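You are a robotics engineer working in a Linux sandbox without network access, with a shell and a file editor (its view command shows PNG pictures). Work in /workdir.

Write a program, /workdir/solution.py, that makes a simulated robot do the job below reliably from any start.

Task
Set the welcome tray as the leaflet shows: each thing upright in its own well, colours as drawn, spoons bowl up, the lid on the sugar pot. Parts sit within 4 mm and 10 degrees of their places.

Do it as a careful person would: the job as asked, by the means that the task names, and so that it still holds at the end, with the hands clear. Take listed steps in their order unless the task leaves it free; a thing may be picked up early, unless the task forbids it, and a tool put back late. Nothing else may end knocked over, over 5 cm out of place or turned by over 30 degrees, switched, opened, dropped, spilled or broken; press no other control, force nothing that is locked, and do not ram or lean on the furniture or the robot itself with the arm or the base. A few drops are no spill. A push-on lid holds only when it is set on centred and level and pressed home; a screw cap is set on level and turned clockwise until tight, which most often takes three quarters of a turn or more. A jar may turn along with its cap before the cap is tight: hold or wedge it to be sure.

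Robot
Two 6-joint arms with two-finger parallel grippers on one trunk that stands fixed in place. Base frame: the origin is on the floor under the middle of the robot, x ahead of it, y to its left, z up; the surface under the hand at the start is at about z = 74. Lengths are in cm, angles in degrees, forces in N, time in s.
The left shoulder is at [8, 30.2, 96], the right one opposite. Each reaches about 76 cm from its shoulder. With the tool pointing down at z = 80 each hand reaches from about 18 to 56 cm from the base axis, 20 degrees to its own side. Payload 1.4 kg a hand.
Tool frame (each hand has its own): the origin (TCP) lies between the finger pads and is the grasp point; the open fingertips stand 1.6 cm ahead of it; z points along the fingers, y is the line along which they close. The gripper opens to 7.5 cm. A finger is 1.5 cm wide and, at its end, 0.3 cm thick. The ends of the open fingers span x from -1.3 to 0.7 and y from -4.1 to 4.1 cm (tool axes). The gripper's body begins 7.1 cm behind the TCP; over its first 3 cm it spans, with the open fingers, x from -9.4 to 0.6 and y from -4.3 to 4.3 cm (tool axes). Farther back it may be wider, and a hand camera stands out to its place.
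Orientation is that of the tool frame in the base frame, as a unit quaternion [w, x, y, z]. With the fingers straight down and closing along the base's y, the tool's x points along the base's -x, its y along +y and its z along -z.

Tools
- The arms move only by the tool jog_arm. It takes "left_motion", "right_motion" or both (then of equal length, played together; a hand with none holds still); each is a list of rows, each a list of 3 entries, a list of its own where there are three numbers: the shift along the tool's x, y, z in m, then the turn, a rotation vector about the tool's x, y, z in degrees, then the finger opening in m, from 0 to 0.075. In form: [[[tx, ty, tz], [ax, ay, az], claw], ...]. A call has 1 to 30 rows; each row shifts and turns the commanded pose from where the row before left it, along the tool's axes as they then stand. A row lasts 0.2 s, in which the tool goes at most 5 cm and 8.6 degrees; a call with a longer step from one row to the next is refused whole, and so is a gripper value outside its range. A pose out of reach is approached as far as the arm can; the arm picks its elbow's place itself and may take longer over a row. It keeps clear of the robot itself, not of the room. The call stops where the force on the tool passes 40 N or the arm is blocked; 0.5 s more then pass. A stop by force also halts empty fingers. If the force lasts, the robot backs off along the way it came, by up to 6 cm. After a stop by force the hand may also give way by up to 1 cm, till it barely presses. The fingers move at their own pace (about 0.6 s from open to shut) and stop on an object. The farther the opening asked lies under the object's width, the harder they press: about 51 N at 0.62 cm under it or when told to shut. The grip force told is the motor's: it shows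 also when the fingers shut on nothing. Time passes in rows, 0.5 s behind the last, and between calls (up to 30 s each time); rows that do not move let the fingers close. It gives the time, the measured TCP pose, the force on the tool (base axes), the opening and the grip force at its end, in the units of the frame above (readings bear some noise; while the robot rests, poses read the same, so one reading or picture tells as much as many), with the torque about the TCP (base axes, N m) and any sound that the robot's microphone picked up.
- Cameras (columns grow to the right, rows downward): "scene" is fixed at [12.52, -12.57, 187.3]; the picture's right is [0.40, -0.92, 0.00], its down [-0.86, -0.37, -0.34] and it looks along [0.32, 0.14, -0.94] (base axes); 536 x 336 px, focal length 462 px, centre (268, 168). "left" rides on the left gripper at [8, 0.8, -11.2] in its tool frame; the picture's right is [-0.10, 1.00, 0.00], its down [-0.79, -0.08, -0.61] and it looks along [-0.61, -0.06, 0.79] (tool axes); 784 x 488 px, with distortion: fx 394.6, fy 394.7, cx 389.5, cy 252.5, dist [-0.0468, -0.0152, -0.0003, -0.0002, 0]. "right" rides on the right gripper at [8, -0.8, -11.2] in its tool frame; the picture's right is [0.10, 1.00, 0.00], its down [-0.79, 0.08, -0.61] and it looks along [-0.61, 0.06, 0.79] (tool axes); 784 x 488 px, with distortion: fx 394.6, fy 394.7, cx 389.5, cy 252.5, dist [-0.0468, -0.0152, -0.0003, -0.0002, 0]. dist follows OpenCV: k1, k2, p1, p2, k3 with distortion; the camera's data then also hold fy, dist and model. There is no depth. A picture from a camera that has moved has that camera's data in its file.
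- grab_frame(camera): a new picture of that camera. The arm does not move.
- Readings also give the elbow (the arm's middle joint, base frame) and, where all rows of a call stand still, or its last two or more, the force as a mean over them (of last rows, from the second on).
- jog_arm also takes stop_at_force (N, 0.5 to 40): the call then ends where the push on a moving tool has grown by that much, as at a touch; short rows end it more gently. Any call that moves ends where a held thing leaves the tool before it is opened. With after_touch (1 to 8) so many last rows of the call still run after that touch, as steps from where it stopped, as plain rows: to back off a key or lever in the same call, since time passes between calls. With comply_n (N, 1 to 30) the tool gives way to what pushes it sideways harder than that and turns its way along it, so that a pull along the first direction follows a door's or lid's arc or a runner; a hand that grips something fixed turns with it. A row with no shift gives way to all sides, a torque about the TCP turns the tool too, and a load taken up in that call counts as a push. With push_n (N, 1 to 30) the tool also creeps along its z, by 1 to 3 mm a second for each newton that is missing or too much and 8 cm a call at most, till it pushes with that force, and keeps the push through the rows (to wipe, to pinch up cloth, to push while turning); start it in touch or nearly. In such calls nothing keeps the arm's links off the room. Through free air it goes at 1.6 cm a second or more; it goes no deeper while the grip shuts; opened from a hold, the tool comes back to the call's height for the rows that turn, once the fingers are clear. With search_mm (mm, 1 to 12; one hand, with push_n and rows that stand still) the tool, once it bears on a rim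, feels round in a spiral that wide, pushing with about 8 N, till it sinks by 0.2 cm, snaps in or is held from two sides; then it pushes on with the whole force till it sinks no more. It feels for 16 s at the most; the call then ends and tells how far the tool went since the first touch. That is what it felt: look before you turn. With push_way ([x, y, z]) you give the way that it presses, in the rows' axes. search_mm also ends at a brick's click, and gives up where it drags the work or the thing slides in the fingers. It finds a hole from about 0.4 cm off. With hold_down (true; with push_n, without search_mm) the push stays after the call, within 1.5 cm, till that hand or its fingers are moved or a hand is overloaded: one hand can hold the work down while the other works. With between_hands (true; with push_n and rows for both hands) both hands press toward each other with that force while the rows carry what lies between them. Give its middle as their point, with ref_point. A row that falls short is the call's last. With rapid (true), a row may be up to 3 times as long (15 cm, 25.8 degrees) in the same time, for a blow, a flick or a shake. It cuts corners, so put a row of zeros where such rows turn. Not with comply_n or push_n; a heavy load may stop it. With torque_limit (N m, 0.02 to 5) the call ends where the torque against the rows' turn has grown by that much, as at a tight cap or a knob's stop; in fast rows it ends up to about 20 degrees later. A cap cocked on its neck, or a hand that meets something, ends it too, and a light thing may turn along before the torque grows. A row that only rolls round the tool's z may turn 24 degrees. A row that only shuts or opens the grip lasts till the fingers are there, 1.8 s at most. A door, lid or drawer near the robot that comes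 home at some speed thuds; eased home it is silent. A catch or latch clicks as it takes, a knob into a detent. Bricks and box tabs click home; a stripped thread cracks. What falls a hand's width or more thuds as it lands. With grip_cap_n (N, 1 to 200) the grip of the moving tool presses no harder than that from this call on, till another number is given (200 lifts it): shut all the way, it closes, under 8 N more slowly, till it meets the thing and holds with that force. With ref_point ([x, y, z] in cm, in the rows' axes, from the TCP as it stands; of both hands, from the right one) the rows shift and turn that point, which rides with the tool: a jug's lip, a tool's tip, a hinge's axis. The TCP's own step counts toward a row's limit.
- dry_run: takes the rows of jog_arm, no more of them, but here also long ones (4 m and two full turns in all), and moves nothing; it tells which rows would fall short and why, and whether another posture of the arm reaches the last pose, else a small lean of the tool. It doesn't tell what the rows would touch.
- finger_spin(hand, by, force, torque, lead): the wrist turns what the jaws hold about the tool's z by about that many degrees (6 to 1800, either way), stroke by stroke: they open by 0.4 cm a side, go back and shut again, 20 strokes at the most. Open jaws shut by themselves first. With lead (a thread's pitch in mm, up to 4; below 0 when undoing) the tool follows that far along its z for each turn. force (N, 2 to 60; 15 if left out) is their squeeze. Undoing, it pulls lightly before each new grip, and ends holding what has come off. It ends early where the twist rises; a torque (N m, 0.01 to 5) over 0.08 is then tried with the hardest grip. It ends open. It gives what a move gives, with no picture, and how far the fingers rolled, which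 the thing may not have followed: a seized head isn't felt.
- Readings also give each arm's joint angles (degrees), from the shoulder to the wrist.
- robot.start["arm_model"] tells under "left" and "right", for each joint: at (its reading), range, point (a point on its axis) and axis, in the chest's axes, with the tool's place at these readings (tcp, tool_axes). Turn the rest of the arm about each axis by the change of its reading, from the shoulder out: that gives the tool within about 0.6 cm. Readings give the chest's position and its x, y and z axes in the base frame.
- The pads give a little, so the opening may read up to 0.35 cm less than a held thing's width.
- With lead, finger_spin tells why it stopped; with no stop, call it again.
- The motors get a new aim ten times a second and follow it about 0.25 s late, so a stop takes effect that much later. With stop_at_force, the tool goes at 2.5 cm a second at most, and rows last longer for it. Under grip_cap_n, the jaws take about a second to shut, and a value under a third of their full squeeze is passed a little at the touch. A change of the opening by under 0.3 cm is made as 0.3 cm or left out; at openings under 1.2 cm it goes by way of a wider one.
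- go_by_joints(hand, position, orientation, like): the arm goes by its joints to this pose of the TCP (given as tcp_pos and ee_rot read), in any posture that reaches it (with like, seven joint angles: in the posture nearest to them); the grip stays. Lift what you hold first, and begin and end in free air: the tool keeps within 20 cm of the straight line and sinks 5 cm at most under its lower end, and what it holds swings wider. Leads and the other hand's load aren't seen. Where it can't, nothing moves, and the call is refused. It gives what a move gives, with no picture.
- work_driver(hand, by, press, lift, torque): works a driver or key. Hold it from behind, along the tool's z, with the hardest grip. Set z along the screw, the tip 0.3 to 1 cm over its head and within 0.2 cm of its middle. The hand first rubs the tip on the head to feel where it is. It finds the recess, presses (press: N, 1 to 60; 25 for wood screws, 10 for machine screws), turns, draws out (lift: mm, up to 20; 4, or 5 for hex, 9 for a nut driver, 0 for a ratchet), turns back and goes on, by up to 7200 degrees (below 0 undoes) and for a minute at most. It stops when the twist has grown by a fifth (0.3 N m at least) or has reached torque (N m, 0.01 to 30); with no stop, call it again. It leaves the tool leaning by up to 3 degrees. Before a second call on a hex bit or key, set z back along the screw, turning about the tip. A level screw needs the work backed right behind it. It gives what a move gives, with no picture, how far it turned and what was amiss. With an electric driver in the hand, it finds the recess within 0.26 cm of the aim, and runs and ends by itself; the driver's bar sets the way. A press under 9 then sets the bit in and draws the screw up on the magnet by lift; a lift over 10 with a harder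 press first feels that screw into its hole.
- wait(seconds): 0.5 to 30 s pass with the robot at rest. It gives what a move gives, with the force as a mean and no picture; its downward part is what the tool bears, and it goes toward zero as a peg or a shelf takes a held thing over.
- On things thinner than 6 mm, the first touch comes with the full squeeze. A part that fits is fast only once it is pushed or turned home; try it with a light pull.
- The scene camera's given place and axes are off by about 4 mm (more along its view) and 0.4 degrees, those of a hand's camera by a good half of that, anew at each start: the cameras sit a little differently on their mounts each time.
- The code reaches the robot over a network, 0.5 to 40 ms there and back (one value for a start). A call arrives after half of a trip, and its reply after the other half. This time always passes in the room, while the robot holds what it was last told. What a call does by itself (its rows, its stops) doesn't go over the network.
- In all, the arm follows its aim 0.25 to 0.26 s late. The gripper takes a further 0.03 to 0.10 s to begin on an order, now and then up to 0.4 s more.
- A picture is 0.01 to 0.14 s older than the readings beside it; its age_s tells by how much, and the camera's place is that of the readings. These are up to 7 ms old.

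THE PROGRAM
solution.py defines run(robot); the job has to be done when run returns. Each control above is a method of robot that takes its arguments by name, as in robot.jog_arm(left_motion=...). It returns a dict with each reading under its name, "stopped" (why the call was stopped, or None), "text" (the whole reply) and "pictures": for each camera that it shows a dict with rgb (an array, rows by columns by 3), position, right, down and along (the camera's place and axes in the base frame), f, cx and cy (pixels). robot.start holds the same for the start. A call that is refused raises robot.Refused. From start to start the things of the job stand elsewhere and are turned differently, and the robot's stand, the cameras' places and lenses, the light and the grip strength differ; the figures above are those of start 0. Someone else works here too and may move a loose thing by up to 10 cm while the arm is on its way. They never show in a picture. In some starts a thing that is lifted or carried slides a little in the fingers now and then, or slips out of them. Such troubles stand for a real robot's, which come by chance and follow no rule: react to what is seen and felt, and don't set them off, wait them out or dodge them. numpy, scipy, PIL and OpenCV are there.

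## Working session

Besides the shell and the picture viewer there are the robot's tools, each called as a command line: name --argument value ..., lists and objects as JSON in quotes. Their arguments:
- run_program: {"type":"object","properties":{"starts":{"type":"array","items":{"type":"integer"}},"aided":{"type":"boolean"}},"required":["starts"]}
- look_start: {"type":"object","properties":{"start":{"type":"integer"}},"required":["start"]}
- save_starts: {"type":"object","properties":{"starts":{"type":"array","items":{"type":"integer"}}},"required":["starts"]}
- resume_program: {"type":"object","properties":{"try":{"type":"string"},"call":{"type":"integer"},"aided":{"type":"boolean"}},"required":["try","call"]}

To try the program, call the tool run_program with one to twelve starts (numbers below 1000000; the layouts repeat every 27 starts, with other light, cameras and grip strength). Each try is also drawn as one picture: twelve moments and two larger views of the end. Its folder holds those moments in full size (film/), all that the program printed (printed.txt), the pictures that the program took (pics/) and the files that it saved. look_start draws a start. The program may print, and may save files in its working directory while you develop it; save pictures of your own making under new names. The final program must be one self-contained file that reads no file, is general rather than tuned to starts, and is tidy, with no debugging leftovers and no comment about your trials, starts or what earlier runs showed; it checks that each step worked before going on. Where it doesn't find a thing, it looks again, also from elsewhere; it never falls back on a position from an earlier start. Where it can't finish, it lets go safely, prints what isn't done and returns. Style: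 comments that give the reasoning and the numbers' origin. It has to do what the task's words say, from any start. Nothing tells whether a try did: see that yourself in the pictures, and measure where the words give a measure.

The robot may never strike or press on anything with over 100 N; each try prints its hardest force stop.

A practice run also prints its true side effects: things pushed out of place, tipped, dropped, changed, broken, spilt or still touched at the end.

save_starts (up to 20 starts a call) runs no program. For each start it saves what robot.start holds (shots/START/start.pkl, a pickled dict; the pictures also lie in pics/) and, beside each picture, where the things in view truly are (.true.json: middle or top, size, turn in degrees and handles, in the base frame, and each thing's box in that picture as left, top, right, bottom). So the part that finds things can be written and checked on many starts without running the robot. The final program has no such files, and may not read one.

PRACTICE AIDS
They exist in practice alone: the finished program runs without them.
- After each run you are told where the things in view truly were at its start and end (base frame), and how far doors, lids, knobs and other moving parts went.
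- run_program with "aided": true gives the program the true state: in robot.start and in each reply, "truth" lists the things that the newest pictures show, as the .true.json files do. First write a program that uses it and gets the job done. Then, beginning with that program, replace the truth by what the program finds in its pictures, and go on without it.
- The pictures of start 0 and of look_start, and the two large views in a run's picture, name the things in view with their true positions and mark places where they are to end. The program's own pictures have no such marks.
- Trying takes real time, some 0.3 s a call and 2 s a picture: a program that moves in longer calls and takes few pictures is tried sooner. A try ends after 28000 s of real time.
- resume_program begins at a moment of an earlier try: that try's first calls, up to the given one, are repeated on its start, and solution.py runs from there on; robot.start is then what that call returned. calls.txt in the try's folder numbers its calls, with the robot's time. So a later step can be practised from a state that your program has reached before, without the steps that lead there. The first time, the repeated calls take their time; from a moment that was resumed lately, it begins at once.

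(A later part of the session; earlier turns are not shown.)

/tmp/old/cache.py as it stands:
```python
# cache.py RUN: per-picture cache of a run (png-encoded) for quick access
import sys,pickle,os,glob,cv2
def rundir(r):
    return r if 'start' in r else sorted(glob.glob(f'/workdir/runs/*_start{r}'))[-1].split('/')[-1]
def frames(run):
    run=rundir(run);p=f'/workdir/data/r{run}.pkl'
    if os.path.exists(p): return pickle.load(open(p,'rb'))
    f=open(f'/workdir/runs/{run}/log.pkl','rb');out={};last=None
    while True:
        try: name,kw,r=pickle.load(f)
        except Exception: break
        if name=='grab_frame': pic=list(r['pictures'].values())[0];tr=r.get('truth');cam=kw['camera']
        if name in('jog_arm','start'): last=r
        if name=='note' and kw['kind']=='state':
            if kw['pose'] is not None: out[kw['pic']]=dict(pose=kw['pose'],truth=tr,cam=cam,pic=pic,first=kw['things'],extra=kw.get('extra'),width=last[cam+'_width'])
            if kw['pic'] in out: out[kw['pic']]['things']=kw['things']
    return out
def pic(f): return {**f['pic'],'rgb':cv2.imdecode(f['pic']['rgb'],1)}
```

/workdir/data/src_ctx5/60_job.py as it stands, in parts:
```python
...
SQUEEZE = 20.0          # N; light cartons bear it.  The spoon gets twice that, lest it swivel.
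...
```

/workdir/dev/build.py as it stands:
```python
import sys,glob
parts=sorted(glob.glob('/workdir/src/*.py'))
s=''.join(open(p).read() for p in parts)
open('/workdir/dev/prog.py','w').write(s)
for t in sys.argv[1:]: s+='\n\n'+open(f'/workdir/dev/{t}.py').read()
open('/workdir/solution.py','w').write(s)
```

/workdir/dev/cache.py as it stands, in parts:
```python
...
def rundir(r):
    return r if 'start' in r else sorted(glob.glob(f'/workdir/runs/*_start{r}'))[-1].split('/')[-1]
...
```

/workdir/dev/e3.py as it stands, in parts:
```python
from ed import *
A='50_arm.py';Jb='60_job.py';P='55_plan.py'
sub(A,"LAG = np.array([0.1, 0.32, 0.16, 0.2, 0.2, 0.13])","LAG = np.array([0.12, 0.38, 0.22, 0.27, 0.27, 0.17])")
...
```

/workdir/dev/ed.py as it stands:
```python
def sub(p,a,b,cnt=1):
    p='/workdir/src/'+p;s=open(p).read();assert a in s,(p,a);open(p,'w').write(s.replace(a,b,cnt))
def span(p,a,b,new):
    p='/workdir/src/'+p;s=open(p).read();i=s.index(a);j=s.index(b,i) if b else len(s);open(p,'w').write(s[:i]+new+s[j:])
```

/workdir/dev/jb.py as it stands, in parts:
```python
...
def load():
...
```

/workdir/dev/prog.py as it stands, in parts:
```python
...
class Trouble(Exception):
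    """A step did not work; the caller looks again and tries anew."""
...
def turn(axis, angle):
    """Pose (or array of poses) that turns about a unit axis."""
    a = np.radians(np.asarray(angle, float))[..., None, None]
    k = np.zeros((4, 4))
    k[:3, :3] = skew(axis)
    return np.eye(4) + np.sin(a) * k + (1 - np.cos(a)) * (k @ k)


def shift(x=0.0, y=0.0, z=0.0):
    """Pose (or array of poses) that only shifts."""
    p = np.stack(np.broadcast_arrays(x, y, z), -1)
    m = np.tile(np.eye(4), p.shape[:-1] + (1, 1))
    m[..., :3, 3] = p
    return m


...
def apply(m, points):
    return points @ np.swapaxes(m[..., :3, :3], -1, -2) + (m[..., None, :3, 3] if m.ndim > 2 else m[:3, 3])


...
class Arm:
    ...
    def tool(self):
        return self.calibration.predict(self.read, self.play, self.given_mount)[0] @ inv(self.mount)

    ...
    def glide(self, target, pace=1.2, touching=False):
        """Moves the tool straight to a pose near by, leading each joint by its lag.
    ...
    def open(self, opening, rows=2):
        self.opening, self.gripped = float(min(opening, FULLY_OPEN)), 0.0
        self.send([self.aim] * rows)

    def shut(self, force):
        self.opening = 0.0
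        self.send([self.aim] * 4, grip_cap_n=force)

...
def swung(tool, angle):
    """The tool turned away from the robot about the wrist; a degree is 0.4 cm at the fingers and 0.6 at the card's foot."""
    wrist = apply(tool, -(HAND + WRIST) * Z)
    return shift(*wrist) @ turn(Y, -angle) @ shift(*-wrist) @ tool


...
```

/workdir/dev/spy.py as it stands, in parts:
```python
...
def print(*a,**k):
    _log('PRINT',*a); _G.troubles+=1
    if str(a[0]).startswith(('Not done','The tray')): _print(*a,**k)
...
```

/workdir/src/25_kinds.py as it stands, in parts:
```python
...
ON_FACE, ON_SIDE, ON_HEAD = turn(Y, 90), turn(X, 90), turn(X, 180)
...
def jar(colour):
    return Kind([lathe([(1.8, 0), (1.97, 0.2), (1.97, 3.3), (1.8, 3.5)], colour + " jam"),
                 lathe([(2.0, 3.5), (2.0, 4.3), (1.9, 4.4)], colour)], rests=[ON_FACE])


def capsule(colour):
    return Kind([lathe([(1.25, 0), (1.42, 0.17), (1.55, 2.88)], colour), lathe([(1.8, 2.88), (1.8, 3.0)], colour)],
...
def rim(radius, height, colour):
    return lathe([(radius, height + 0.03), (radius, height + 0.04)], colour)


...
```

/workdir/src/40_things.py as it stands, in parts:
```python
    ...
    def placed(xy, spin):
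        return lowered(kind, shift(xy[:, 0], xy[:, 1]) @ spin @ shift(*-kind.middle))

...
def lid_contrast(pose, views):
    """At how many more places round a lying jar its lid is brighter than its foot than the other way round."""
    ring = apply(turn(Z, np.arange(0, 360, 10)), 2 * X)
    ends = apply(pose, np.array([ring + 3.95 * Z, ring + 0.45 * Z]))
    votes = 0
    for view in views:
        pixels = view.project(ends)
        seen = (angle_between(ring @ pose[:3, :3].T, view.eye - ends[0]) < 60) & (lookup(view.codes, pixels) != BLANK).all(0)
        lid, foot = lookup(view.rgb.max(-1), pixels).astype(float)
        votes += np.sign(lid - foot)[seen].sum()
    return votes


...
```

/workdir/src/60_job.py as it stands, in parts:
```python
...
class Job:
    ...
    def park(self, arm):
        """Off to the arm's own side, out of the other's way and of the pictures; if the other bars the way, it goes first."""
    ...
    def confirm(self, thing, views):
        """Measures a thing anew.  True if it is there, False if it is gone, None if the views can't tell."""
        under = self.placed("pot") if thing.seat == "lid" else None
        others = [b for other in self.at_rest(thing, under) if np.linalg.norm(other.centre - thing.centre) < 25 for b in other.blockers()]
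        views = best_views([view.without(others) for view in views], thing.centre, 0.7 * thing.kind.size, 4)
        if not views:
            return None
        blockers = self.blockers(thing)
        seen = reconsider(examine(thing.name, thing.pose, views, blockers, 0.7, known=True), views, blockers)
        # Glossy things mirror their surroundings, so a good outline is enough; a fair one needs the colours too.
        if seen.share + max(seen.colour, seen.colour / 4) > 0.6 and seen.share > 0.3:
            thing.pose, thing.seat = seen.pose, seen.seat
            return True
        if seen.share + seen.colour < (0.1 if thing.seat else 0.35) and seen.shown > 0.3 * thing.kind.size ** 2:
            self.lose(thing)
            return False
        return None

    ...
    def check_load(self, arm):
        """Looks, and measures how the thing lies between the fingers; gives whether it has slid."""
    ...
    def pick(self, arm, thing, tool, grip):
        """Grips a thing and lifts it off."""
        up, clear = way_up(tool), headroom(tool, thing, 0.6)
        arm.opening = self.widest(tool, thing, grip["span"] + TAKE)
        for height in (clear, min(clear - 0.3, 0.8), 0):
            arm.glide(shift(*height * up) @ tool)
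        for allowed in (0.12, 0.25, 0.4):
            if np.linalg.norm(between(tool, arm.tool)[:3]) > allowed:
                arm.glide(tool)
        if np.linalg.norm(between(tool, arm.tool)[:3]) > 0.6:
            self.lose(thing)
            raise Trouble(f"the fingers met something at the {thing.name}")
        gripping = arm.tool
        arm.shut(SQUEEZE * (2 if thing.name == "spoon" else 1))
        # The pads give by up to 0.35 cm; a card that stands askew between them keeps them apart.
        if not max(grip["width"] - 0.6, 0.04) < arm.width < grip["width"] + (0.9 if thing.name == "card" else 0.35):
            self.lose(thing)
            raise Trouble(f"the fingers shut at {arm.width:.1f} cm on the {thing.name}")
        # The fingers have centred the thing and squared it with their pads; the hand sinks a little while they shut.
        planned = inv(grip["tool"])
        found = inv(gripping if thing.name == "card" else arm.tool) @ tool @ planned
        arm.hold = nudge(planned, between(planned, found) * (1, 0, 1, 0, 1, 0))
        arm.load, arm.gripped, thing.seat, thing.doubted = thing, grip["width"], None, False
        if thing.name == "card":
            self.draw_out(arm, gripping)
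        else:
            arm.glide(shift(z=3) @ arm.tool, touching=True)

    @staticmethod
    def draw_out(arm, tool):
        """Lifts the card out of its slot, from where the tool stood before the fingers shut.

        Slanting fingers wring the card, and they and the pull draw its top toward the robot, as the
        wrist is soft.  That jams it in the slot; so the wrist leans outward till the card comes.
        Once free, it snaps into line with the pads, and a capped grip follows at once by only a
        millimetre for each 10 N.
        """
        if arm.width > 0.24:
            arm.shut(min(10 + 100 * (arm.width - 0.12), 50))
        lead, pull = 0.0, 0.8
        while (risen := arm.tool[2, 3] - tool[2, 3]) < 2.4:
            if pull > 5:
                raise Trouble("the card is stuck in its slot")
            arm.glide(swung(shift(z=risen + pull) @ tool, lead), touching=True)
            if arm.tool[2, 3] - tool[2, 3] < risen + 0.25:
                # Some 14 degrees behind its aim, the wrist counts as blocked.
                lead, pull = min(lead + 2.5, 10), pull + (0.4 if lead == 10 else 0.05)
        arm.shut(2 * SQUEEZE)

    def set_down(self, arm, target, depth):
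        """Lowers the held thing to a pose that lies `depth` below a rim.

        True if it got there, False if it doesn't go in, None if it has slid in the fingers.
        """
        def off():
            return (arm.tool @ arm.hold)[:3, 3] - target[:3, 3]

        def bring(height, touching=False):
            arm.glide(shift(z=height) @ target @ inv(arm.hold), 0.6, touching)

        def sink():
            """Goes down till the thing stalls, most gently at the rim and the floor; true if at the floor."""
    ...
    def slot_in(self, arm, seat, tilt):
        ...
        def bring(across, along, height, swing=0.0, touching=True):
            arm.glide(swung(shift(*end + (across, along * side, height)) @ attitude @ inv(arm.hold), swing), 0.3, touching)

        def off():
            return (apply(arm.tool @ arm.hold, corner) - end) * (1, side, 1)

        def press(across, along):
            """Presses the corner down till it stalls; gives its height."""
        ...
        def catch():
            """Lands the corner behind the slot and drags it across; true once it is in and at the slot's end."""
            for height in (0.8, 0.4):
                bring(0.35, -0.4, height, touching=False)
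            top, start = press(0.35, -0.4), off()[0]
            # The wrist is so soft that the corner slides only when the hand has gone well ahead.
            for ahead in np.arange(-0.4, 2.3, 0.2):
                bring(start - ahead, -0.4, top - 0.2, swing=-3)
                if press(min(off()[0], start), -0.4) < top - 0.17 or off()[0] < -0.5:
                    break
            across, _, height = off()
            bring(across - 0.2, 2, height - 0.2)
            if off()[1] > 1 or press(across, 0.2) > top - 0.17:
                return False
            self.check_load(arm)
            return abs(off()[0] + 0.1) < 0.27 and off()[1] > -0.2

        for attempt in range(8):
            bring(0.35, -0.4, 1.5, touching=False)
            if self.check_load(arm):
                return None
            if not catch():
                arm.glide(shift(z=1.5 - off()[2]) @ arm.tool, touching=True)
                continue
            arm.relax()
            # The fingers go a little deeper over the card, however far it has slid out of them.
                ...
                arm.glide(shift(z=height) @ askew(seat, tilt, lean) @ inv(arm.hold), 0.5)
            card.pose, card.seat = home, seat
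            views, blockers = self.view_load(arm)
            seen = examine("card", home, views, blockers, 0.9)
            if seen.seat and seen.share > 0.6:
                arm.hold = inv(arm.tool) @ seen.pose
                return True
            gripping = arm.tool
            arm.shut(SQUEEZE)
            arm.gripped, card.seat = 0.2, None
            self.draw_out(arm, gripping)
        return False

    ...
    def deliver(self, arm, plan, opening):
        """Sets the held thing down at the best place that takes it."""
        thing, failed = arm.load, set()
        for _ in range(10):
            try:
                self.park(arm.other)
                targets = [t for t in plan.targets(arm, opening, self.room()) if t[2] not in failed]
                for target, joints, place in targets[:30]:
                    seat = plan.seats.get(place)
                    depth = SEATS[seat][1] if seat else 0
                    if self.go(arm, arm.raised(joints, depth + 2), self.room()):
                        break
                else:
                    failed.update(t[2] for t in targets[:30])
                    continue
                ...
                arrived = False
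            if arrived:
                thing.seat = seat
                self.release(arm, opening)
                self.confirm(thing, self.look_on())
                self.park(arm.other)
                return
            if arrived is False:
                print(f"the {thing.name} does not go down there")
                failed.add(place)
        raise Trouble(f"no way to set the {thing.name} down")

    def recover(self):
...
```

```bash
cd /workdir/dev; export OMP_NUM_THREADS=1; cat > /tmp/e1.py <<'E'
from ed import *
sub('25_kinds.py','''colour)], rests=[ON_FACE])


def capsule''','''colour)], rests=[ON_FACE], lines=[rim(1.9, 4.4, colour)])


def capsule''')
sub('40_things.py','''    ring = apply(turn(Z, np.arange(0, 360, 10)), 2 * X)
''','''    ring = turn(Z, np.arange(0, 360, 10))[:, :3, 0] * 2
''')
sub('60_job.py','''        under = self.placed("pot") if thing.seat == "lid" else None
''','''        # The lid hides most of the pot, and vouches for it.
        if thing.seat == "pot" and self.placed("lid"):
            return None
        under = self.placed("pot") if thing.seat == "lid" else None
''')
span('60_job.py','''    @staticmethod
    def draw_out''','''    def set_down''','''    @staticmethod
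    def draw_out(arm):
        """Lifts the card out of its slot.

        Slanting fingers wring the card's top toward the robot, which jams it like a drawer; so the
        wrist leans outward, by no more than it takes for the card to come a little.  Between these
        pulls the card leans as far as the slot lets it.  Thus it is in line with the pads before it
        is free, and doesn't snap out of them.
        """
        start, pull = arm.tool, 0.8
        while arm.tool[2, 3] < start[2, 3] + 2.2:
            if pull > 3:
                arm.open(1.2)
                arm.glide(start, touching=True)
                raise Trouble("the card is stuck in its slot")
            settled = arm.tool
            for lead in (0, 0, 1.5, 3, 4.5, 6, 7.5, 9):
                arm.glide(swung(shift(z=pull) @ settled, lead), touching=True)
                if arm.tool[2, 3] > settled[2, 3] + 0.15:
                    break
                settled = settled if lead else arm.tool
            else:
                pull += 0.4
        arm.shut(2 * SQUEEZE)

''')
sub('60_job.py','self.draw_out(arm, gripping)','self.draw_out(arm)',2)
sub('60_job.py','''            gripping = arm.tool
            arm.shut(SQUEEZE)
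            arm.gripped, card.seat''','''            arm.shut(SQUEEZE)
            arm.gripped, card.seat''')
span('60_job.py','''            across, _, height = off()
            bring(across - 0.2''','''        for attempt in range(8):''','''            # Pressed down, the corner is wedged; it slides along only once it has been eased up.
            for ease in (0.15, 0.25, 0.35):
                across, _, height = off()
                for lift in (0, ease):
                    bring(across, 1.2, height + lift)
                if off()[1] > 0.7 or press(across, 0.3) > top - 0.17:
                    break
                self.check_load(arm)
                if abs(off()[0] + 0.1) > 0.27:
                    break
                if off()[1] > -0.2:
                    return True
            return False

''')
E
PYTHONPATH=.:$PYTHONPATH python /tmp/e1.py; cat xc.py; cat xr.py
```

```text
# only the card, several times
def _work(J):
    if _RES: _restore(J,_RES)
    else: J.locate_tray(); J.survey()
    _G.maxtr=6; _G.budget=_G.R.n+_CB
    J.fulfil('card')
    for k in range(_AGAIN):
        if J.placed('card'):
            _log('===== again')
            try: J.advance('card',[])
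            except Trouble as t:
                print(t); J.recover(); J.fulfil('card')
    raise _Abort()
Job.work=_work
_RES=None;_AGAIN=1;_CB=250
_ex=examine
def examine(name,g,v,b,reach=.5,known=False):
    r=_ex(name,g,v,b,reach,known)
    if name=='card' and _G.J.arms[0].load: _log('  slotfit',between(SEATS['card'][0],r.pose),r.seat,f's{r.share:.2f}')
    return r
def _cn(arm,T): return apply(T@arm.hold,np.array([-.1,4.5*SIDE[arm.name],0]))-(10.25,2+4.5*SIDE[arm.name],77.4)
def _a_gl(arm,r,b,t,*a,**k):
    if arm.load and arm.load.name=='card':
        near=abs(arm.tool[1,3])<15
        _log('     cc','aim',_cn(arm,t) if near else t[:3,3],'is',_cn(arm,arm.tool) if near else arm.tool[:3,3],'w',arm.width,'f',arm.reply[arm.name+'_finger_force'])
_wrap(Arm,'glide',_a_gl)
_wrap(Job,'check_load',lambda J,r,b,arm:_log('     cc seen',_cn(arm,arm.tool),between(np.eye(4),arm.load.pose)[3:]))
_wrap(Job,'confirm',lambda J,r,b,th,v:_log('     cardpose',between(SEATS['card'][0],_G.seen.pose)) if th.name=='card' and _G.seen and th.seat!='card 2' else None)
# rack to rack, several times
exec(open('/workdir/dev/xc.py').read())
def _work(J):
    _restore(J,_RES)
    _G.maxtr=6; _G.budget=_G.R.n+_CB
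    for k in range(_AGAIN):
        _log('===== again')
        try:
            if not J.advance('card 2',[]): break
        except Trouble as t:
            print(t); J.recover()
            if J.last_seen is not None: J.search()
    J.fulfil('card')
    raise _Abort()
Job.work=_work
```

```bash
cd /workdir/dev; export OMP_NUM_THREADS=1; cat > /tmp/e1.py <<'E'
from ed import *
sub('60_job.py','''                print(f"the {thing.name} does not go down there")
                failed.add(place)''','''                print(f"the {thing.name} does not go down there")
                # A flat thing that is laid down can't be picked up again, so it is rather tried anew.
                if thing.kind.stands or attempt % 3 == 2:
                    failed.add(place)''')
sub('60_job.py','''        for _ in range(10):
            try:
                self.park(arm.other)
                targets''','''        for attempt in range(10):
            try:
                self.park(arm.other)
                targets''')
E
PYTHONPATH=.:$PYTHONPATH python /tmp/e1.py; python build.py rec spy xc
```

```text
(no output)
```

run_program --starts '[17,7,24,12]' --aided true

```text
start 17: the program ran to its end; ended at 572 s after 397 calls; force stops 0; side effects: none; picture: runs/035_start17/film.png
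truly, at the start (base frame, cm): blue tea carton middle [60.1, 15.0, 78.4], turned 81.0 degrees; green tea carton middle [57.5, 35.1, 78.4], turned 94.0 degrees; yellow tea carton middle [58.4, 28.3, 78.4], turned 151.0 degrees; shortbread packet middle [53.5, 31.0, 79.0], turned -90.0 degrees; shortbread packet middle [50.1, 25.5, 79.0], turned -136.0 degrees; small milk bottle middle [51.4, 15.6, 79.8], turned 124.0 degrees; mini red jam jar middle [63.1, 40.1, 76.0], turned 0.0 degrees; mini orange jam jar middle [39.5, 16.9, 77.4], turned -5.0 degrees; mini purple jam jar middle [46.7, 31.2, 77.4], turned -61.0 degrees; gold coffee capsule middle [41.5, 24.4, 76.7], turned -85.0 degrees; teal coffee capsule middle [29.5, 0.8, 75.5], turned 76.0 degrees; gold coffee capsule middle [35.6, 7.9, 76.7], turned -37.0 degrees; teal coffee capsule middle [35.5, -13.7, 76.7], turned 10.0 degrees; blue rimmed cup middle [31.4, -30.2, 77.9], turned 59.0 degrees; coffee spoon middle [62.4, -30.2, 80.9], turned -90.0 degrees; blue rimmed cup middle [36.3, -44.4, 78.1], turned 93.0 degrees
truly, at the end (base frame, cm): blue tea carton middle [60.1, 15.0, 78.4], turned 81.0 degrees; green tea carton middle [57.5, 35.1, 78.4], turned 94.0 degrees; yellow tea carton middle [58.4, 28.3, 78.4], turned 151.0 degrees; shortbread packet middle [53.5, 31.0, 79.0], turned -90.0 degrees; shortbread packet middle [50.1, 25.5, 79.0], turned -136.0 degrees; small milk bottle middle [51.4, 15.6, 79.8], turned 124.0 degrees; mini red jam jar middle [63.1, 40.1, 76.0], turned 0.0 degrees; mini orange jam jar middle [39.5, 16.9, 77.4], turned -5.0 degrees; mini purple jam jar middle [46.7, 31.2, 77.4], turned -61.0 degrees; gold coffee capsule middle [41.5, 24.4, 76.7], turned -85.0 degrees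; teal coffee capsule middle [29.5, 0.8, 75.5], turned 76.0 degrees; gold coffee capsule middle [35.6, 7.9, 76.7], turned -37.0 degrees; teal coffee capsule middle [35.5, -13.7, 76.7], turned 10.0 degrees; coffee spoon middle [62.4, -30.2, 80.9], turned -90.0 degrees; blue rimmed cup middle [36.3, -44.4, 78.1], turned 93.0 degrees; coffee spoon middle [62.4, -35.0, 80.9], turned -90.0 degrees
aborted

start 7: the program ran to its end; ended at 327 s after 199 calls; force stops 0; side effects: none; picture: runs/035_start7/film.png
truly, at the start (base frame, cm): blue tea carton middle [52.8, 27.4, 78.4], turned -59.0 degrees; green tea carton middle [43.6, 25.1, 78.4], turned -61.0 degrees; yellow tea carton middle [51.6, 20.8, 78.4], turned 179.0 degrees; shortbread packet middle [45.9, 35.4, 79.0], turned 34.0 degrees; shortbread packet middle [35.2, 42.1, 74.8], turned -169.0 degrees; small milk bottle middle [45.1, 15.2, 79.8], turned 38.0 degrees; mini red jam jar middle [26.9, -0.6, 77.4], turned -137.0 degrees; mini orange jam jar middle [37.2, 18.1, 77.4], turned -88.0 degrees; mini purple jam jar middle [37.6, 26.7, 77.4], turned -29.0 degrees; gold coffee capsule middle [29.6, 30.1, 76.7], turned 171.0 degrees; teal coffee capsule middle [18.8, 27.3, 75.5], turned -78.0 degrees; gold coffee capsule middle [26.2, 39.0, 75.6], turned 180.0 degrees; teal coffee capsule middle [30.0, 23.7, 76.7], turned 95.0 degrees; blue rimmed cup middle [25.8, -15.4, 78.1], turned 169.0 degrees; coffee spoon middle [52.4, -30.2, 80.9], turned -90.0 degrees; blue rimmed cup middle [23.4, -45.4, 78.1], turned 123.0 degrees
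truly, at the end (base frame, cm): blue tea carton middle [52.8, 27.4, 78.4], turned -59.0 degrees; green tea carton middle [43.6, 25.1, 78.4], turned -61.0 degrees; yellow tea carton middle [51.6, 20.8, 78.4], turned 179.0 degrees; shortbread packet middle [45.9, 35.4, 79.0], turned 34.0 degrees; shortbread packet middle [35.2, 42.1, 74.8], turned -169.0 degrees; small milk bottle middle [45.1, 15.2, 79.8], turned 38.0 degrees; mini red jam jar middle [26.9, -0.6, 77.4], turned -137.0 degrees; mini orange jam jar middle [37.2, 18.1, 77.4], turned -88.0 degrees; mini purple jam jar middle [37.6, 26.7, 77.4], turned -29.0 degrees; gold coffee capsule middle [29.6, 30.1, 76.7], turned 171.0 degrees; teal coffee capsule middle [18.8, 27.3, 75.5], turned -78.0 degrees; gold coffee capsule middle [26.2, 39.0, 75.6], turned 180.0 degrees; teal coffee capsule middle [30.0, 23.7, 76.7], turned 95.0 degrees; blue rimmed cup middle [25.8, -15.4, 78.1], turned 169.0 degrees; coffee spoon middle [52.4, -30.2, 80.9], turned -90.0 degrees; blue rimmed cup middle [23.4, -45.4, 78.1], turned 123.0 degrees
aborted

start 24: the program ran to its end; ended at 534 s after 396 calls; force stops 0; side effects: none; picture: runs/035_start24/film.png
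truly, at the start (base frame, cm): blue tea carton middle [64.5, 9.4, 78.4], turned 102.0 degrees; green tea carton middle [59.7, 21.6, 78.4], turned -82.0 degrees; yellow tea carton middle [60.8, 16.1, 78.4], turned -5.0 degrees; shortbread packet middle [51.8, 18.7, 79.0], turned 21.0 degrees; shortbread packet middle [36.5, -5.6, 79.0], turned -157.0 degrees; small milk bottle middle [54.6, 5.3, 79.8], turned 27.0 degrees; mini red jam jar middle [43.3, 11.3, 77.4], turned 108.0 degrees; mini orange jam jar middle [33.6, -13.3, 77.4], turned -136.0 degrees; mini purple jam jar middle [42.6, 21.9, 77.4], turned 60.0 degrees; gold coffee capsule middle [53.1, 29.1, 75.6], turned -148.0 degrees; teal coffee capsule middle [33.0, -0.2, 76.7], turned 124.0 degrees; gold coffee capsule middle [35.3, 25.3, 76.7], turned -107.0 degrees; teal coffee capsule middle [36.5, 6.6, 76.7], turned -90.0 degrees; blue rimmed cup middle [31.4, -49.9, 77.9], turned -74.0 degrees; coffee spoon middle [62.4, -40.2, 80.9], turned -90.0 degrees; blue rimmed cup middle [37.6, -63.0, 77.3], turned -71.0 degrees
truly, at the end (base frame, cm): blue tea carton middle [64.5, 9.4, 78.4], turned 102.0 degrees; green tea carton middle [59.7, 21.6, 78.4], turned -82.0 degrees; yellow tea carton middle [60.8, 16.1, 78.4], turned -5.0 degrees; shortbread packet middle [51.8, 18.7, 79.0], turned 21.0 degrees; shortbread packet middle [36.5, -5.6, 79.0], turned -157.0 degrees; small milk bottle middle [54.6, 5.3, 79.8], turned 27.0 degrees; mini red jam jar middle [43.3, 11.3, 77.4], turned 108.0 degrees; mini orange jam jar middle [33.6, -13.3, 77.4], turned -136.0 degrees; mini purple jam jar middle [42.6, 21.9, 77.4], turned 60.0 degrees; gold coffee capsule middle [53.1, 29.1, 75.6], turned -148.0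 degrees; teal coffee capsule middle [33.0, -0.2, 76.7], turned 124.0 degrees; gold coffee capsule middle [35.3, 25.3, 76.7], turned -107.0 degrees; teal coffee capsule middle [36.5, 6.6, 76.7], turned -90.0 degrees; blue rimmed cup middle [31.3, -49.9, 77.8], turned -74.0 degrees; coffee spoon middle [62.4, -40.2, 80.9], turned -90.0 degrees; blue rimmed cup middle [37.6, -63.0, 77.3], turned -71.0 degrees
aborted

start 12: the program ran to its end; ended at 324 s after 198 calls; force stops 0; side effects: none; picture: runs/035_start12/film.png
truly, at the start (base frame, cm): blue tea carton middle [51.5, 0.9, 78.4], turned -90.0 degrees; green tea carton middle [54.8, 18.0, 78.4], turned 96.0 degrees; yellow tea carton middle [53.6, 12.5, 78.4], turned -166.0 degrees; shortbread packet middle [45.8, 20.4, 79.0], turned -95.0 degrees; shortbread packet middle [27.9, 12.2, 79.0], turned 114.0 degrees; small milk bottle middle [45.4, 0.9, 79.8], turned 0.0 degrees; mini red jam jar middle [35.7, 12.6, 77.4], turned -163.0 degrees; mini orange jam jar middle [33.2, 6.1, 77.4], turned -54.0 degrees; mini purple jam jar middle [31.6, 24.8, 76.0], turned 4.0 degrees; gold coffee capsule middle [22.7, 14.7, 76.7], turned 129.0 degrees; teal coffee capsule middle [19.2, -8.5, 75.5], turned 107.0 degrees; gold coffee capsule middle [31.7, -0.8, 76.7], turned -78.0 degrees; teal coffee capsule middle [25.1, 0.5, 76.7], turned -105.0 degrees; blue rimmed cup middle [21.7, -18.3, 78.0], turned -5.0 degrees; coffee spoon middle [52.4, -45.2, 80.9], turned -90.0 degrees; blue rimmed cup middle [36.1, -68.1, 77.3], turned -62.0 degrees
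truly, at the end (base frame, cm): blue tea carton middle [51.5, 0.9, 78.4], turned -90.0 degrees; green tea carton middle [54.8, 18.0, 78.4], turned 96.0 degrees; yellow tea carton middle [53.6, 12.5, 78.4], turned -166.0 degrees; shortbread packet middle [45.8, 20.4, 79.0], turned -95.0 degrees; shortbread packet middle [27.9, 12.2, 79.0], turned 114.0 degrees; small milk bottle middle [45.4, 0.9, 79.8], turned 0.0 degrees; mini red jam jar middle [35.7, 12.6, 77.4], turned -163.0 degrees; mini orange jam jar middle [33.2, 6.1, 77.4], turned -55.0 degrees; mini purple jam jar middle [31.6, 24.8, 76.0], turned 4.0 degrees; gold coffee capsule middle [22.7, 14.7, 76.7], turned 129.0 degrees; teal coffee capsule middle [19.2, -8.5, 75.5], turned 107.0 degrees; gold coffee capsule middle [31.7, -0.8, 76.7], turned -78.0 degrees; teal coffee capsule middle [25.1, 0.5, 76.7], turned -105.0 degrees; blue rimmed cup middle [21.7, -18.3, 78.0], turned -5.0 degrees; coffee spoon middle [52.4, -45.2, 80.9], turned -90.0 degrees; blue rimmed cup middle [36.1, -68.1, 77.3], turned -62.0 degrees
aborted
```

```bash
cd /workdir/dev; for s in 17 7 24 12; do echo "## $s"; python cs.py $s; done
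```

```text
## 17

88 PICK lean 12 [ -16. 58. -41. 56. 17. -105.] S20:0.59,40 0.0 0.0 0.0 0.0 -0.0 0.0 -0.0 -0.0 0.1 0.1 0.1 0.1 0.1 0.0 0.0 0.2 0.1 0.3 0.3
      PRINT card: the right arm does not reach there 0.0
134 PICK lean 12 [-17. 60. -44. 53. -6. 74.] S20:0.53,21 0.1 0.1 0.1 0.0 0.1 0.0 0.2 0.1 0.1 0.1 0.2 0.2 0.2 0.1 0.8
      PRINT card: the right arm does not reach there 0.4 0.4
178 PICK lean 0 [-21. 61. -44. 52. 8. 71.] S20:0.68,35 0.1 0.1 0.1 0.1 0.0 0.1 0.1 0.0 0.1 0.1 0.1 0.2 0.2 0.2 0.1 0.2 0.2
      PRINT card: the right arm does not reach there 0.1
223 PICK lean 0 [-21. 57. -36. 44. 9. 71.] S20:0.78,23 0.1 0.1 0.0 0.2 0.1 0.1 0.1 0.0 0.1 0.1 0.2 0.1 0.2 0.2 0.2 0.3 0.3 0.3 0.4 0.3 0.4 0.3 0.9
      PRINT card: the right arm does not reach there 0.6
274 PICK lean 12 [-17. 56. -35. 45. -5. 74.] S20:0.59,22 0.1 0.1 0.1 0.1 0.1 0.1 0.0 0.1 0.1 0.2 0.3 0.2 0.2 0.1 0.5 0.9 0.9 2.0
      PRINT card: the right arm does not reach there 1.3 1.2
322 PICK lean 12 [ -16. 55. -33. 48. 18. -105.] S20:0.7,23 0.0 0.1 0.1 0.1 0.1 0.0 0.0 0.1 0.1 0.2 0.2 0.2 0.1 0.1 0.2 0.1 0.2 0.3 0.3 0.3 0.3 0.4 0.3 0.6 1.2 2.5 S40:0.14,32
   365 PUT 1.6 lean 34: [s0.86 dz-0.2] see(0.27,0.48,1.49) 0.50/0.05 0.51/0.06 0.34/0.10 0.53/0.04 -0.15/-0.13 0.02/-0.35 0.04/-0.36 0.12/-0.29 0.08/-0.18 0.07/-0.21 [s0.84 dz0.02] see(-0.02,-0.00,-0.31) F F F F
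      slotfit [-0.01 -0.03 0.01 -0.07 4.76 -0.68] card s0.57 S20:0.0,42
      PRINT card: the card slipped out of the fingers
## 7

90 PICK lean 0 [ -12. 49. -28. 70. -0. -102.] S20:0.14,17 0.7 1.2 1.7 2.2 S40:0.1,53
   109 PUT 1.6 lean 18: [s0.84 dz0.07] see(0.29,0.24,1.15) 0.28/-0.28 0.32/-0.28 -0.07/-0.50 0.01/-0.88 0.06/-0.90 0.16/-0.80 0.10/-0.82 0.20/-0.93 [s0.77 dz-0.26] see(0.02,0.44,-0.57) -0.06/-0.54 -0.01/-0.47 0.04/-0.62 [s0.76 dz0.1] see(0.04,-0.01,-0.72) F F F F
      slotfit [-0.02 -0.12 -0.07 0.03 3.82 0.79] card s0.82
      DOWN True [-0.02 -0.12 -0.07]
      confirm card True card c0.13 s0.87 d0.07 [10.6 1.94 80.92]
148 PICK lean -15 [ 20. 56. -38. 67. 15. 110.] S20:0.14,23 0.9 2.0 3.1 S40:0.14,31
   167 PUT 1.6 lean 12: [s0.91 dz0.06] see(0.56,0.43,1.49) 0.41/-0.14 0.44/-0.12 -0.17/-0.16 -0.10/-0.77 -0.00/-0.89 0.05/-0.82 0.09/-0.71 -0.04/-0.85 [s0.91 dz-0.11] see(-0.06,-0.00,-0.76) F F F F
      slotfit [-0.01 0.03 0.02 -0.06 0.35 0.19] card s0.81
      DOWN True [-0.01 0.03 0.02]
      confirm card True card c0.18 s0.82 d0.01 [10.27 2.03 81.08]
## 24

88 PICK lean -15 [ -17. 62. -43. 47. -9. -106.] S20:0.38,22 0.1 0.1 0.1 0.2 0.2 0.3 0.3 0.3 0.4 0.4 0.4 0.5
      PRINT card: the right arm does not reach there 0.4
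129 PICK lean 0 [ -22. 61. -44. 49. 9. -111.] S20:0.65,32 0.0 0.1 0.1 0.2 0.1 0.2 0.3 0.1 0.1 0.1 0.3
      PRINT card: the right arm does not reach there 0.3
167 PICK lean 0 [ -22. 57. -35. 42. 10. -110.] S20:0.65,35 0.1 0.2 0.1 0.1 0.2 0.2 0.2 0.2 0.2 0.2 0.2 0.2 0.2 0.4 0.3 0.4 0.5 0.6 0.5 0.6 0.7 0.8 0.9 0.8 0.9 1.0 1.0 1.0 1.0 1.0 1.1 1.3
      PRINT card: the right arm does not reach there 1.2
227 PICK lean 12 [-27. 61. -44. 42. 2. 66.] S20:0.72,34 0.2 0.1 0.1 0.1 0.2 0.2 0.2 0.3 0.2 0.1
      PRINT card: the right arm does not reach there 0.2
264 PICK lean 12 [ -26. 61. -45. 51. 23. -115.] S20:0.61,30 0.1 0.1 0.1 0.1 0.2 0.1 0.5 0.6 0.5 0.4 0.5 0.9 1.0 0.9 0.9 1.0 0.9 0.9 0.9 1.0 1.2 1.0 0.9
      PRINT card: the right arm does not reach there 0.9
315 PICK lean 12 [-28. 58. -36. 35. 4. 66.] S20:0.0,1
      PRINT card: the fingers shut at 0.0 cm on the card
## 12

90 PICK lean -15 [ -25. 56. -37. 65. -14. -115.] S20:0.14,20 0.9 1.5 2.4 S40:0.13,34
   109 PUT 1.6 lean 12: [s0.87 dz-0.56] see(0.43,0.53,2.02) 0.61/-0.13 0.62/-0.12 0.26/-0.19 0.20/-0.16 -0.19/-0.43 0.02/-0.92 0.03/-0.98 0.06/-0.90 0.01/-0.93 0.04/-1.01 [s0.82 dz-0.2] see(-0.03,0.12,-0.81) F F F F
      slotfit [-0.04 0.03 0.05 0.71 3.41 0.39] card s0.78
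      DOWN True [-0.04 0.03 0.05]
      confirm card True card c-0.35 s0.77 d0.03 [10.53 1.95 81.07]
146 PICK lean 12 [ 12. 49. -30. 69. 12. -78.] S20:0.14,20 0.7 1.7 2.2 S40:0.13,33
   166 PUT 1.6 lean 12: [s0.89 dz-0.06] see(0.21,0.50,1.43) 0.52/0.04 0.49/0.01 0.18/0.04 -0.08/-0.64 -0.05/-0.79 0.02/-0.72 0.01/-0.72 0.05/-0.79 [s0.84 dz0.13] see(-0.04,0.19,-0.92) F F F F
      slotfit [-0.11 0.08 -0.08 1.16 4.09 0.31] card s0.73
      DOWN True [-0.11 0.08 -0.08]
      confirm card True card c0.06 s0.85 d0.20 [10.35 2.06 81.03]
```

```bash
cd /workdir/dev; cat > rr.py <<'E'
# rr.py RUN a b [arm]: raw readings of calls
import sys,pickle,numpy as np
from prog import *
from cache import rundir
np.set_printoptions(precision=2,suppress=True,linewidth=200)
f=open(f'/workdir/runs/{rundir(sys.argv[1])}/log.pkl','rb');a,b=map(int,sys.argv[2:4]);s=(sys.argv[4:] or ['right'])[0];n=-1
while n<b:
    name,kw,r=pickle.load(f)
    if name=='note': continue
    n+=1
    if n>=a and name=='jog_arm':
        w,x,y,z=r[s+'_ee_rot'];R=Rotation.from_quat([x,y,z,w]).as_matrix()
        print(n,np.array(r[s+'_tcp_pos']),f'tilt {np.degrees(np.arcsin(R[0,2])):.1f}','F',np.array(r[s+'_contact_force']),'w',r[s+'_width'],r[s+'_finger_force'],np.array(r[s+'_joint angles']).round(1),r['stopped'] or '')
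E
python rr.py 17 97 125; awk '$1>=99 && $1<=120' ../runs/035_start17/log.txt | grep glide | sed 's/  */ /g'
```

```text
97 [ 62.31 -44.43  85.98] tilt 21.4 F [-2.3  1.2 -0.6] w 3.04 0.0 [ -15.8   57.5    0.    49.1   55.7   70.8 -106.7] 
98 [ 61.81 -44.33  85.7 ] tilt 20.2 F [-1.3  0.2  0.4] w 0.59 40.1 [ -15.8   58.     0.    48.3   57.4   71.  -106. ] 
99 [ 61.79 -44.38  85.74] tilt 19.8 F [ 1.9 -0.7 -2.4] w 0.59 21.8 [ -15.8   58.5    0.    47.1   58.5   71.1 -105.7] 
100 [ 61.78 -44.41  85.75] tilt 19.7 F [ 2.6 -0.8 -2.1] w 0.59 21.7 [ -15.9   58.5    0.    47.1   58.5   71.1 -105.6] 
101 [ 61.82 -44.34  85.76] tilt 19.6 F [ 1.3 -0.3 -3.1] w 0.58 21.4 [ -15.8   59.     0.    46.1   59.2   71.2 -105.2] 
102 [ 61.83 -44.33  85.79] tilt 19.7 F [-1.2  0.1 -2. ] w 0.59 21.4 [ -15.7   58.8    0.    46.5   58.8   71.2 -105.1] 
103 [ 61.85 -44.36  85.78] tilt 19.9 F [-3.2  0.6 -0.9] w 0.59 21.6 [ -15.7   58.6    0.    46.8   58.4   71.1 -105. ] 
104 [ 61.9  -44.3   85.79] tilt 20.0 F [-2.2  0.1 -1.5] w 0.59 21.4 [ -15.7   58.7    0.    46.7   58.4   71.2 -104.5] 
105 [ 61.93 -44.31  85.8 ] tilt 20.3 F [-3.9 -0.1 -1.4] w 0.59 22.3 [ -15.7   58.4    0.    47.2   57.9   71.1 -104.4] 
106 [ 61.95 -44.26  85.81] tilt 20.4 F [-0.2 -2.2  0.5] w 0.61 22.2 [ -15.7   58.3    0.    47.4   57.6   71.  -103.9] 
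107 [ 61.77 -44.35  85.82] tilt 19.4 F [ 3.6 -1.2 -2.6] w 0.58 20.6 [ -15.7   59.2    0.    45.3   59.7   71.3 -104.3] 
108 [ 61.75 -44.35  85.8 ] tilt 19.1 F [ 1.   0.4 -3.8] w 0.56 20.1 [ -15.7   59.9    0.    43.9   60.9   71.5 -104.4] 
109 [ 61.74 -44.38  85.8 ] tilt 18.8 F [-1.4  0.6 -3.1] w 0.54 18.5 [ -15.7   60.3    0.    43.1   61.6   71.5 -104.6] 
110 [ 61.77 -44.4   85.85] tilt 18.3 F [ 3.2 -0.8 -1.1] w 0.53 17.7 [ -15.7   61.6    0.    40.5   63.6   71.5 -104.6] 
111 [ 61.81 -44.3   85.87] tilt 18.4 F [-1.9  1.  -3.3] w 0.53 18.1 [ -15.6   61.2    0.    41.3   62.9   71.5 -104.4] 
112 [ 61.85 -44.32  85.9 ] tilt 18.8 F [ 2.9 -1.2 -1.4] w 0.54 18.8 [ -15.6   60.7    0.    42.1   62.2   71.4 -104.3] 
113 [ 61.88 -44.28  85.9 ] tilt 19.1 F [-4.7  0.8 -3.4] w 0.54 19.1 [ -15.6   60.4    0.    42.8   61.6   71.3 -104.1] 
114 [ 61.91 -44.3   85.98] tilt 19.2 F [ 3.9 -3.6 -2. ] w 0.54 19.3 [ -15.6   60.5    0.    42.4   61.7   71.3 -103.7] 
115 [ 61.92 -44.29  85.98] tilt 19.3 F [ 0.4 -0.6 -1.3] w 0.56 19.6 [ -15.6   60.4    0.    42.6   61.6   71.2 -103.6] 
116 [ 61.74 -44.32  85.97] tilt 18.0 F [ 2.6 -1.5 -2.3] w 0.51 17.3 [ -15.6   61.9    0.    39.5   64.4   71.8 -103.8] 
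117 [ 61.71 -44.37  86.  ] tilt 17.3 F [ 1.   0.1 -2. ] w 0.48 20.5 [ -15.6   63.4    0.    36.4   66.8   71.8 -104.2] 
118 [ 61.67 -44.41  85.88] tilt 17.6 F [ 2.2 -1.3  3.6] w 0.49 21.9 [ -15.6   62.1    0.    39.1   64.8   71.9 -104.4] 
119 [ 61.64 -44.45  85.9 ] tilt 17.6 F [ 1.8 -0.2  1.8] w 1.68 0.1 [ -15.6   62.1    0.    39.2   64.9   71.9 -104.6] 
120 [ 60.82 -44.2   89.4 ] tilt 17.5 F [ 1.7 -0.5  0.1] w 1.68 0.0 [ -15.6   59.5    0.    36.1   70.7   72.  -104.5] 
122 [ 58.12 -46.76  99.9 ] tilt 32.3 F [ 2.2 -1.2  0.2] w 7.5 0.0 [ -13.1   28.9    0.    75.3   42.1   91.5 -110.8] 
125 [ 51.44 -41.9   97.77] tilt 19.0 F [-1.2 -0.1 -0.4] w 7.5 0.2 [-11.4  36.2   0.   57.7  65.6  94.5 -18.6] 
 99 glide [0. 0. 0.8] miss [-0.02 -0.04 -0.76] 0.6 [ 11.98 -36.65 75.98]
 100 glide [0. 0. 0.8] miss [-0.01 -0.02 -0.79] 0.2 [ 11.94 -36.67 75.98]
 101 glide [0.57 0. 1.02] miss [-0.54 0.06 -1.01] 1.6 [ 11.97 -36.6 75.98]
 102 glide [ 1.1 -0.06 1.25] miss [-1.11 0.08 -1.26] 3.1 [ 11.97 -36.59 75.97]
 103 glide [ 1.67 -0.08 1.51] miss [-1.67 0.07 -1.59] 4.5 [ 11.98 -36.6 75.9 ]
 104 glide [ 2.23 -0.07 1.86] miss [-2.17 0.12 -1.81] 6.0 [ 12.05 -36.56 75.95]
 105 glide [ 2.72 -0.12 2.09] miss [-2.7 0.11 -2.15] 7.3 [ 12.09 -36.55 75.91]
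 106 glide [ 3.24 -0.11 2.44] miss [-3.23 0.15 -2.44] 8.8 [ 12.11 -36.51 75.91]
 107 glide [0. 0. 1.2] miss [-0.12 -0.08 -1.04] 0.8 [ 11.86 -36.61 76.02]
 108 glide [0. 0. 1.2] miss [-0.02 -0. -1.22] 0.3 [ 11.79 -36.61 75.98]
 109 glide [0. 0. 1.2] miss [-0.01 -0.02 -1.2 ] 0.3 [ 11.73 -36.62 75.96]
 110 glide [0.58 0. 1.41] miss [-0.55 -0.02 -1.37] 2.1 [ 11.66 -36.63 75.97]
 111 glide [1.12 0.02 1.6 ] miss [-1.12 0.08 -1.66] 3.5 [ 11.67 -36.52 75.91]
 112 glide [ 1.68 -0.08 1.91] miss [-1.66 0.07 -1.95] 4.8 [ 11.74 -36.54 75.88]
 113 glide [ 2.22 -0.07 2.21] miss [-2.19 0.1 -2.2 ] 6.0 [ 11.82 -36.52 75.9 ]
 114 glide [ 2.74 -0.1 2.48] miss [-2.69 0.08 -2.35] 7.5 [ 11.88 -36.55 76.04]
 115 glide [ 3.23 -0.08 2.63] miss [-3.23 0.09 -2.66] 9.0 [ 11.89 -36.53 76.02]
 116 glide [0. 0. 1.6] miss [-0.13 -0.03 -1.48] 1.1 [ 11.56 -36.58 76.07]
 117 glide [0. 0. 1.6] miss [-0.02 -0.04 -1.57] 0.8 [ 11.41 -36.6 76.06]
 118 glide [ 0. 0. -1.] miss [-0.09 -0.02 0.73] 0.4 [ 11.36 -36.64 75.8 ]
```

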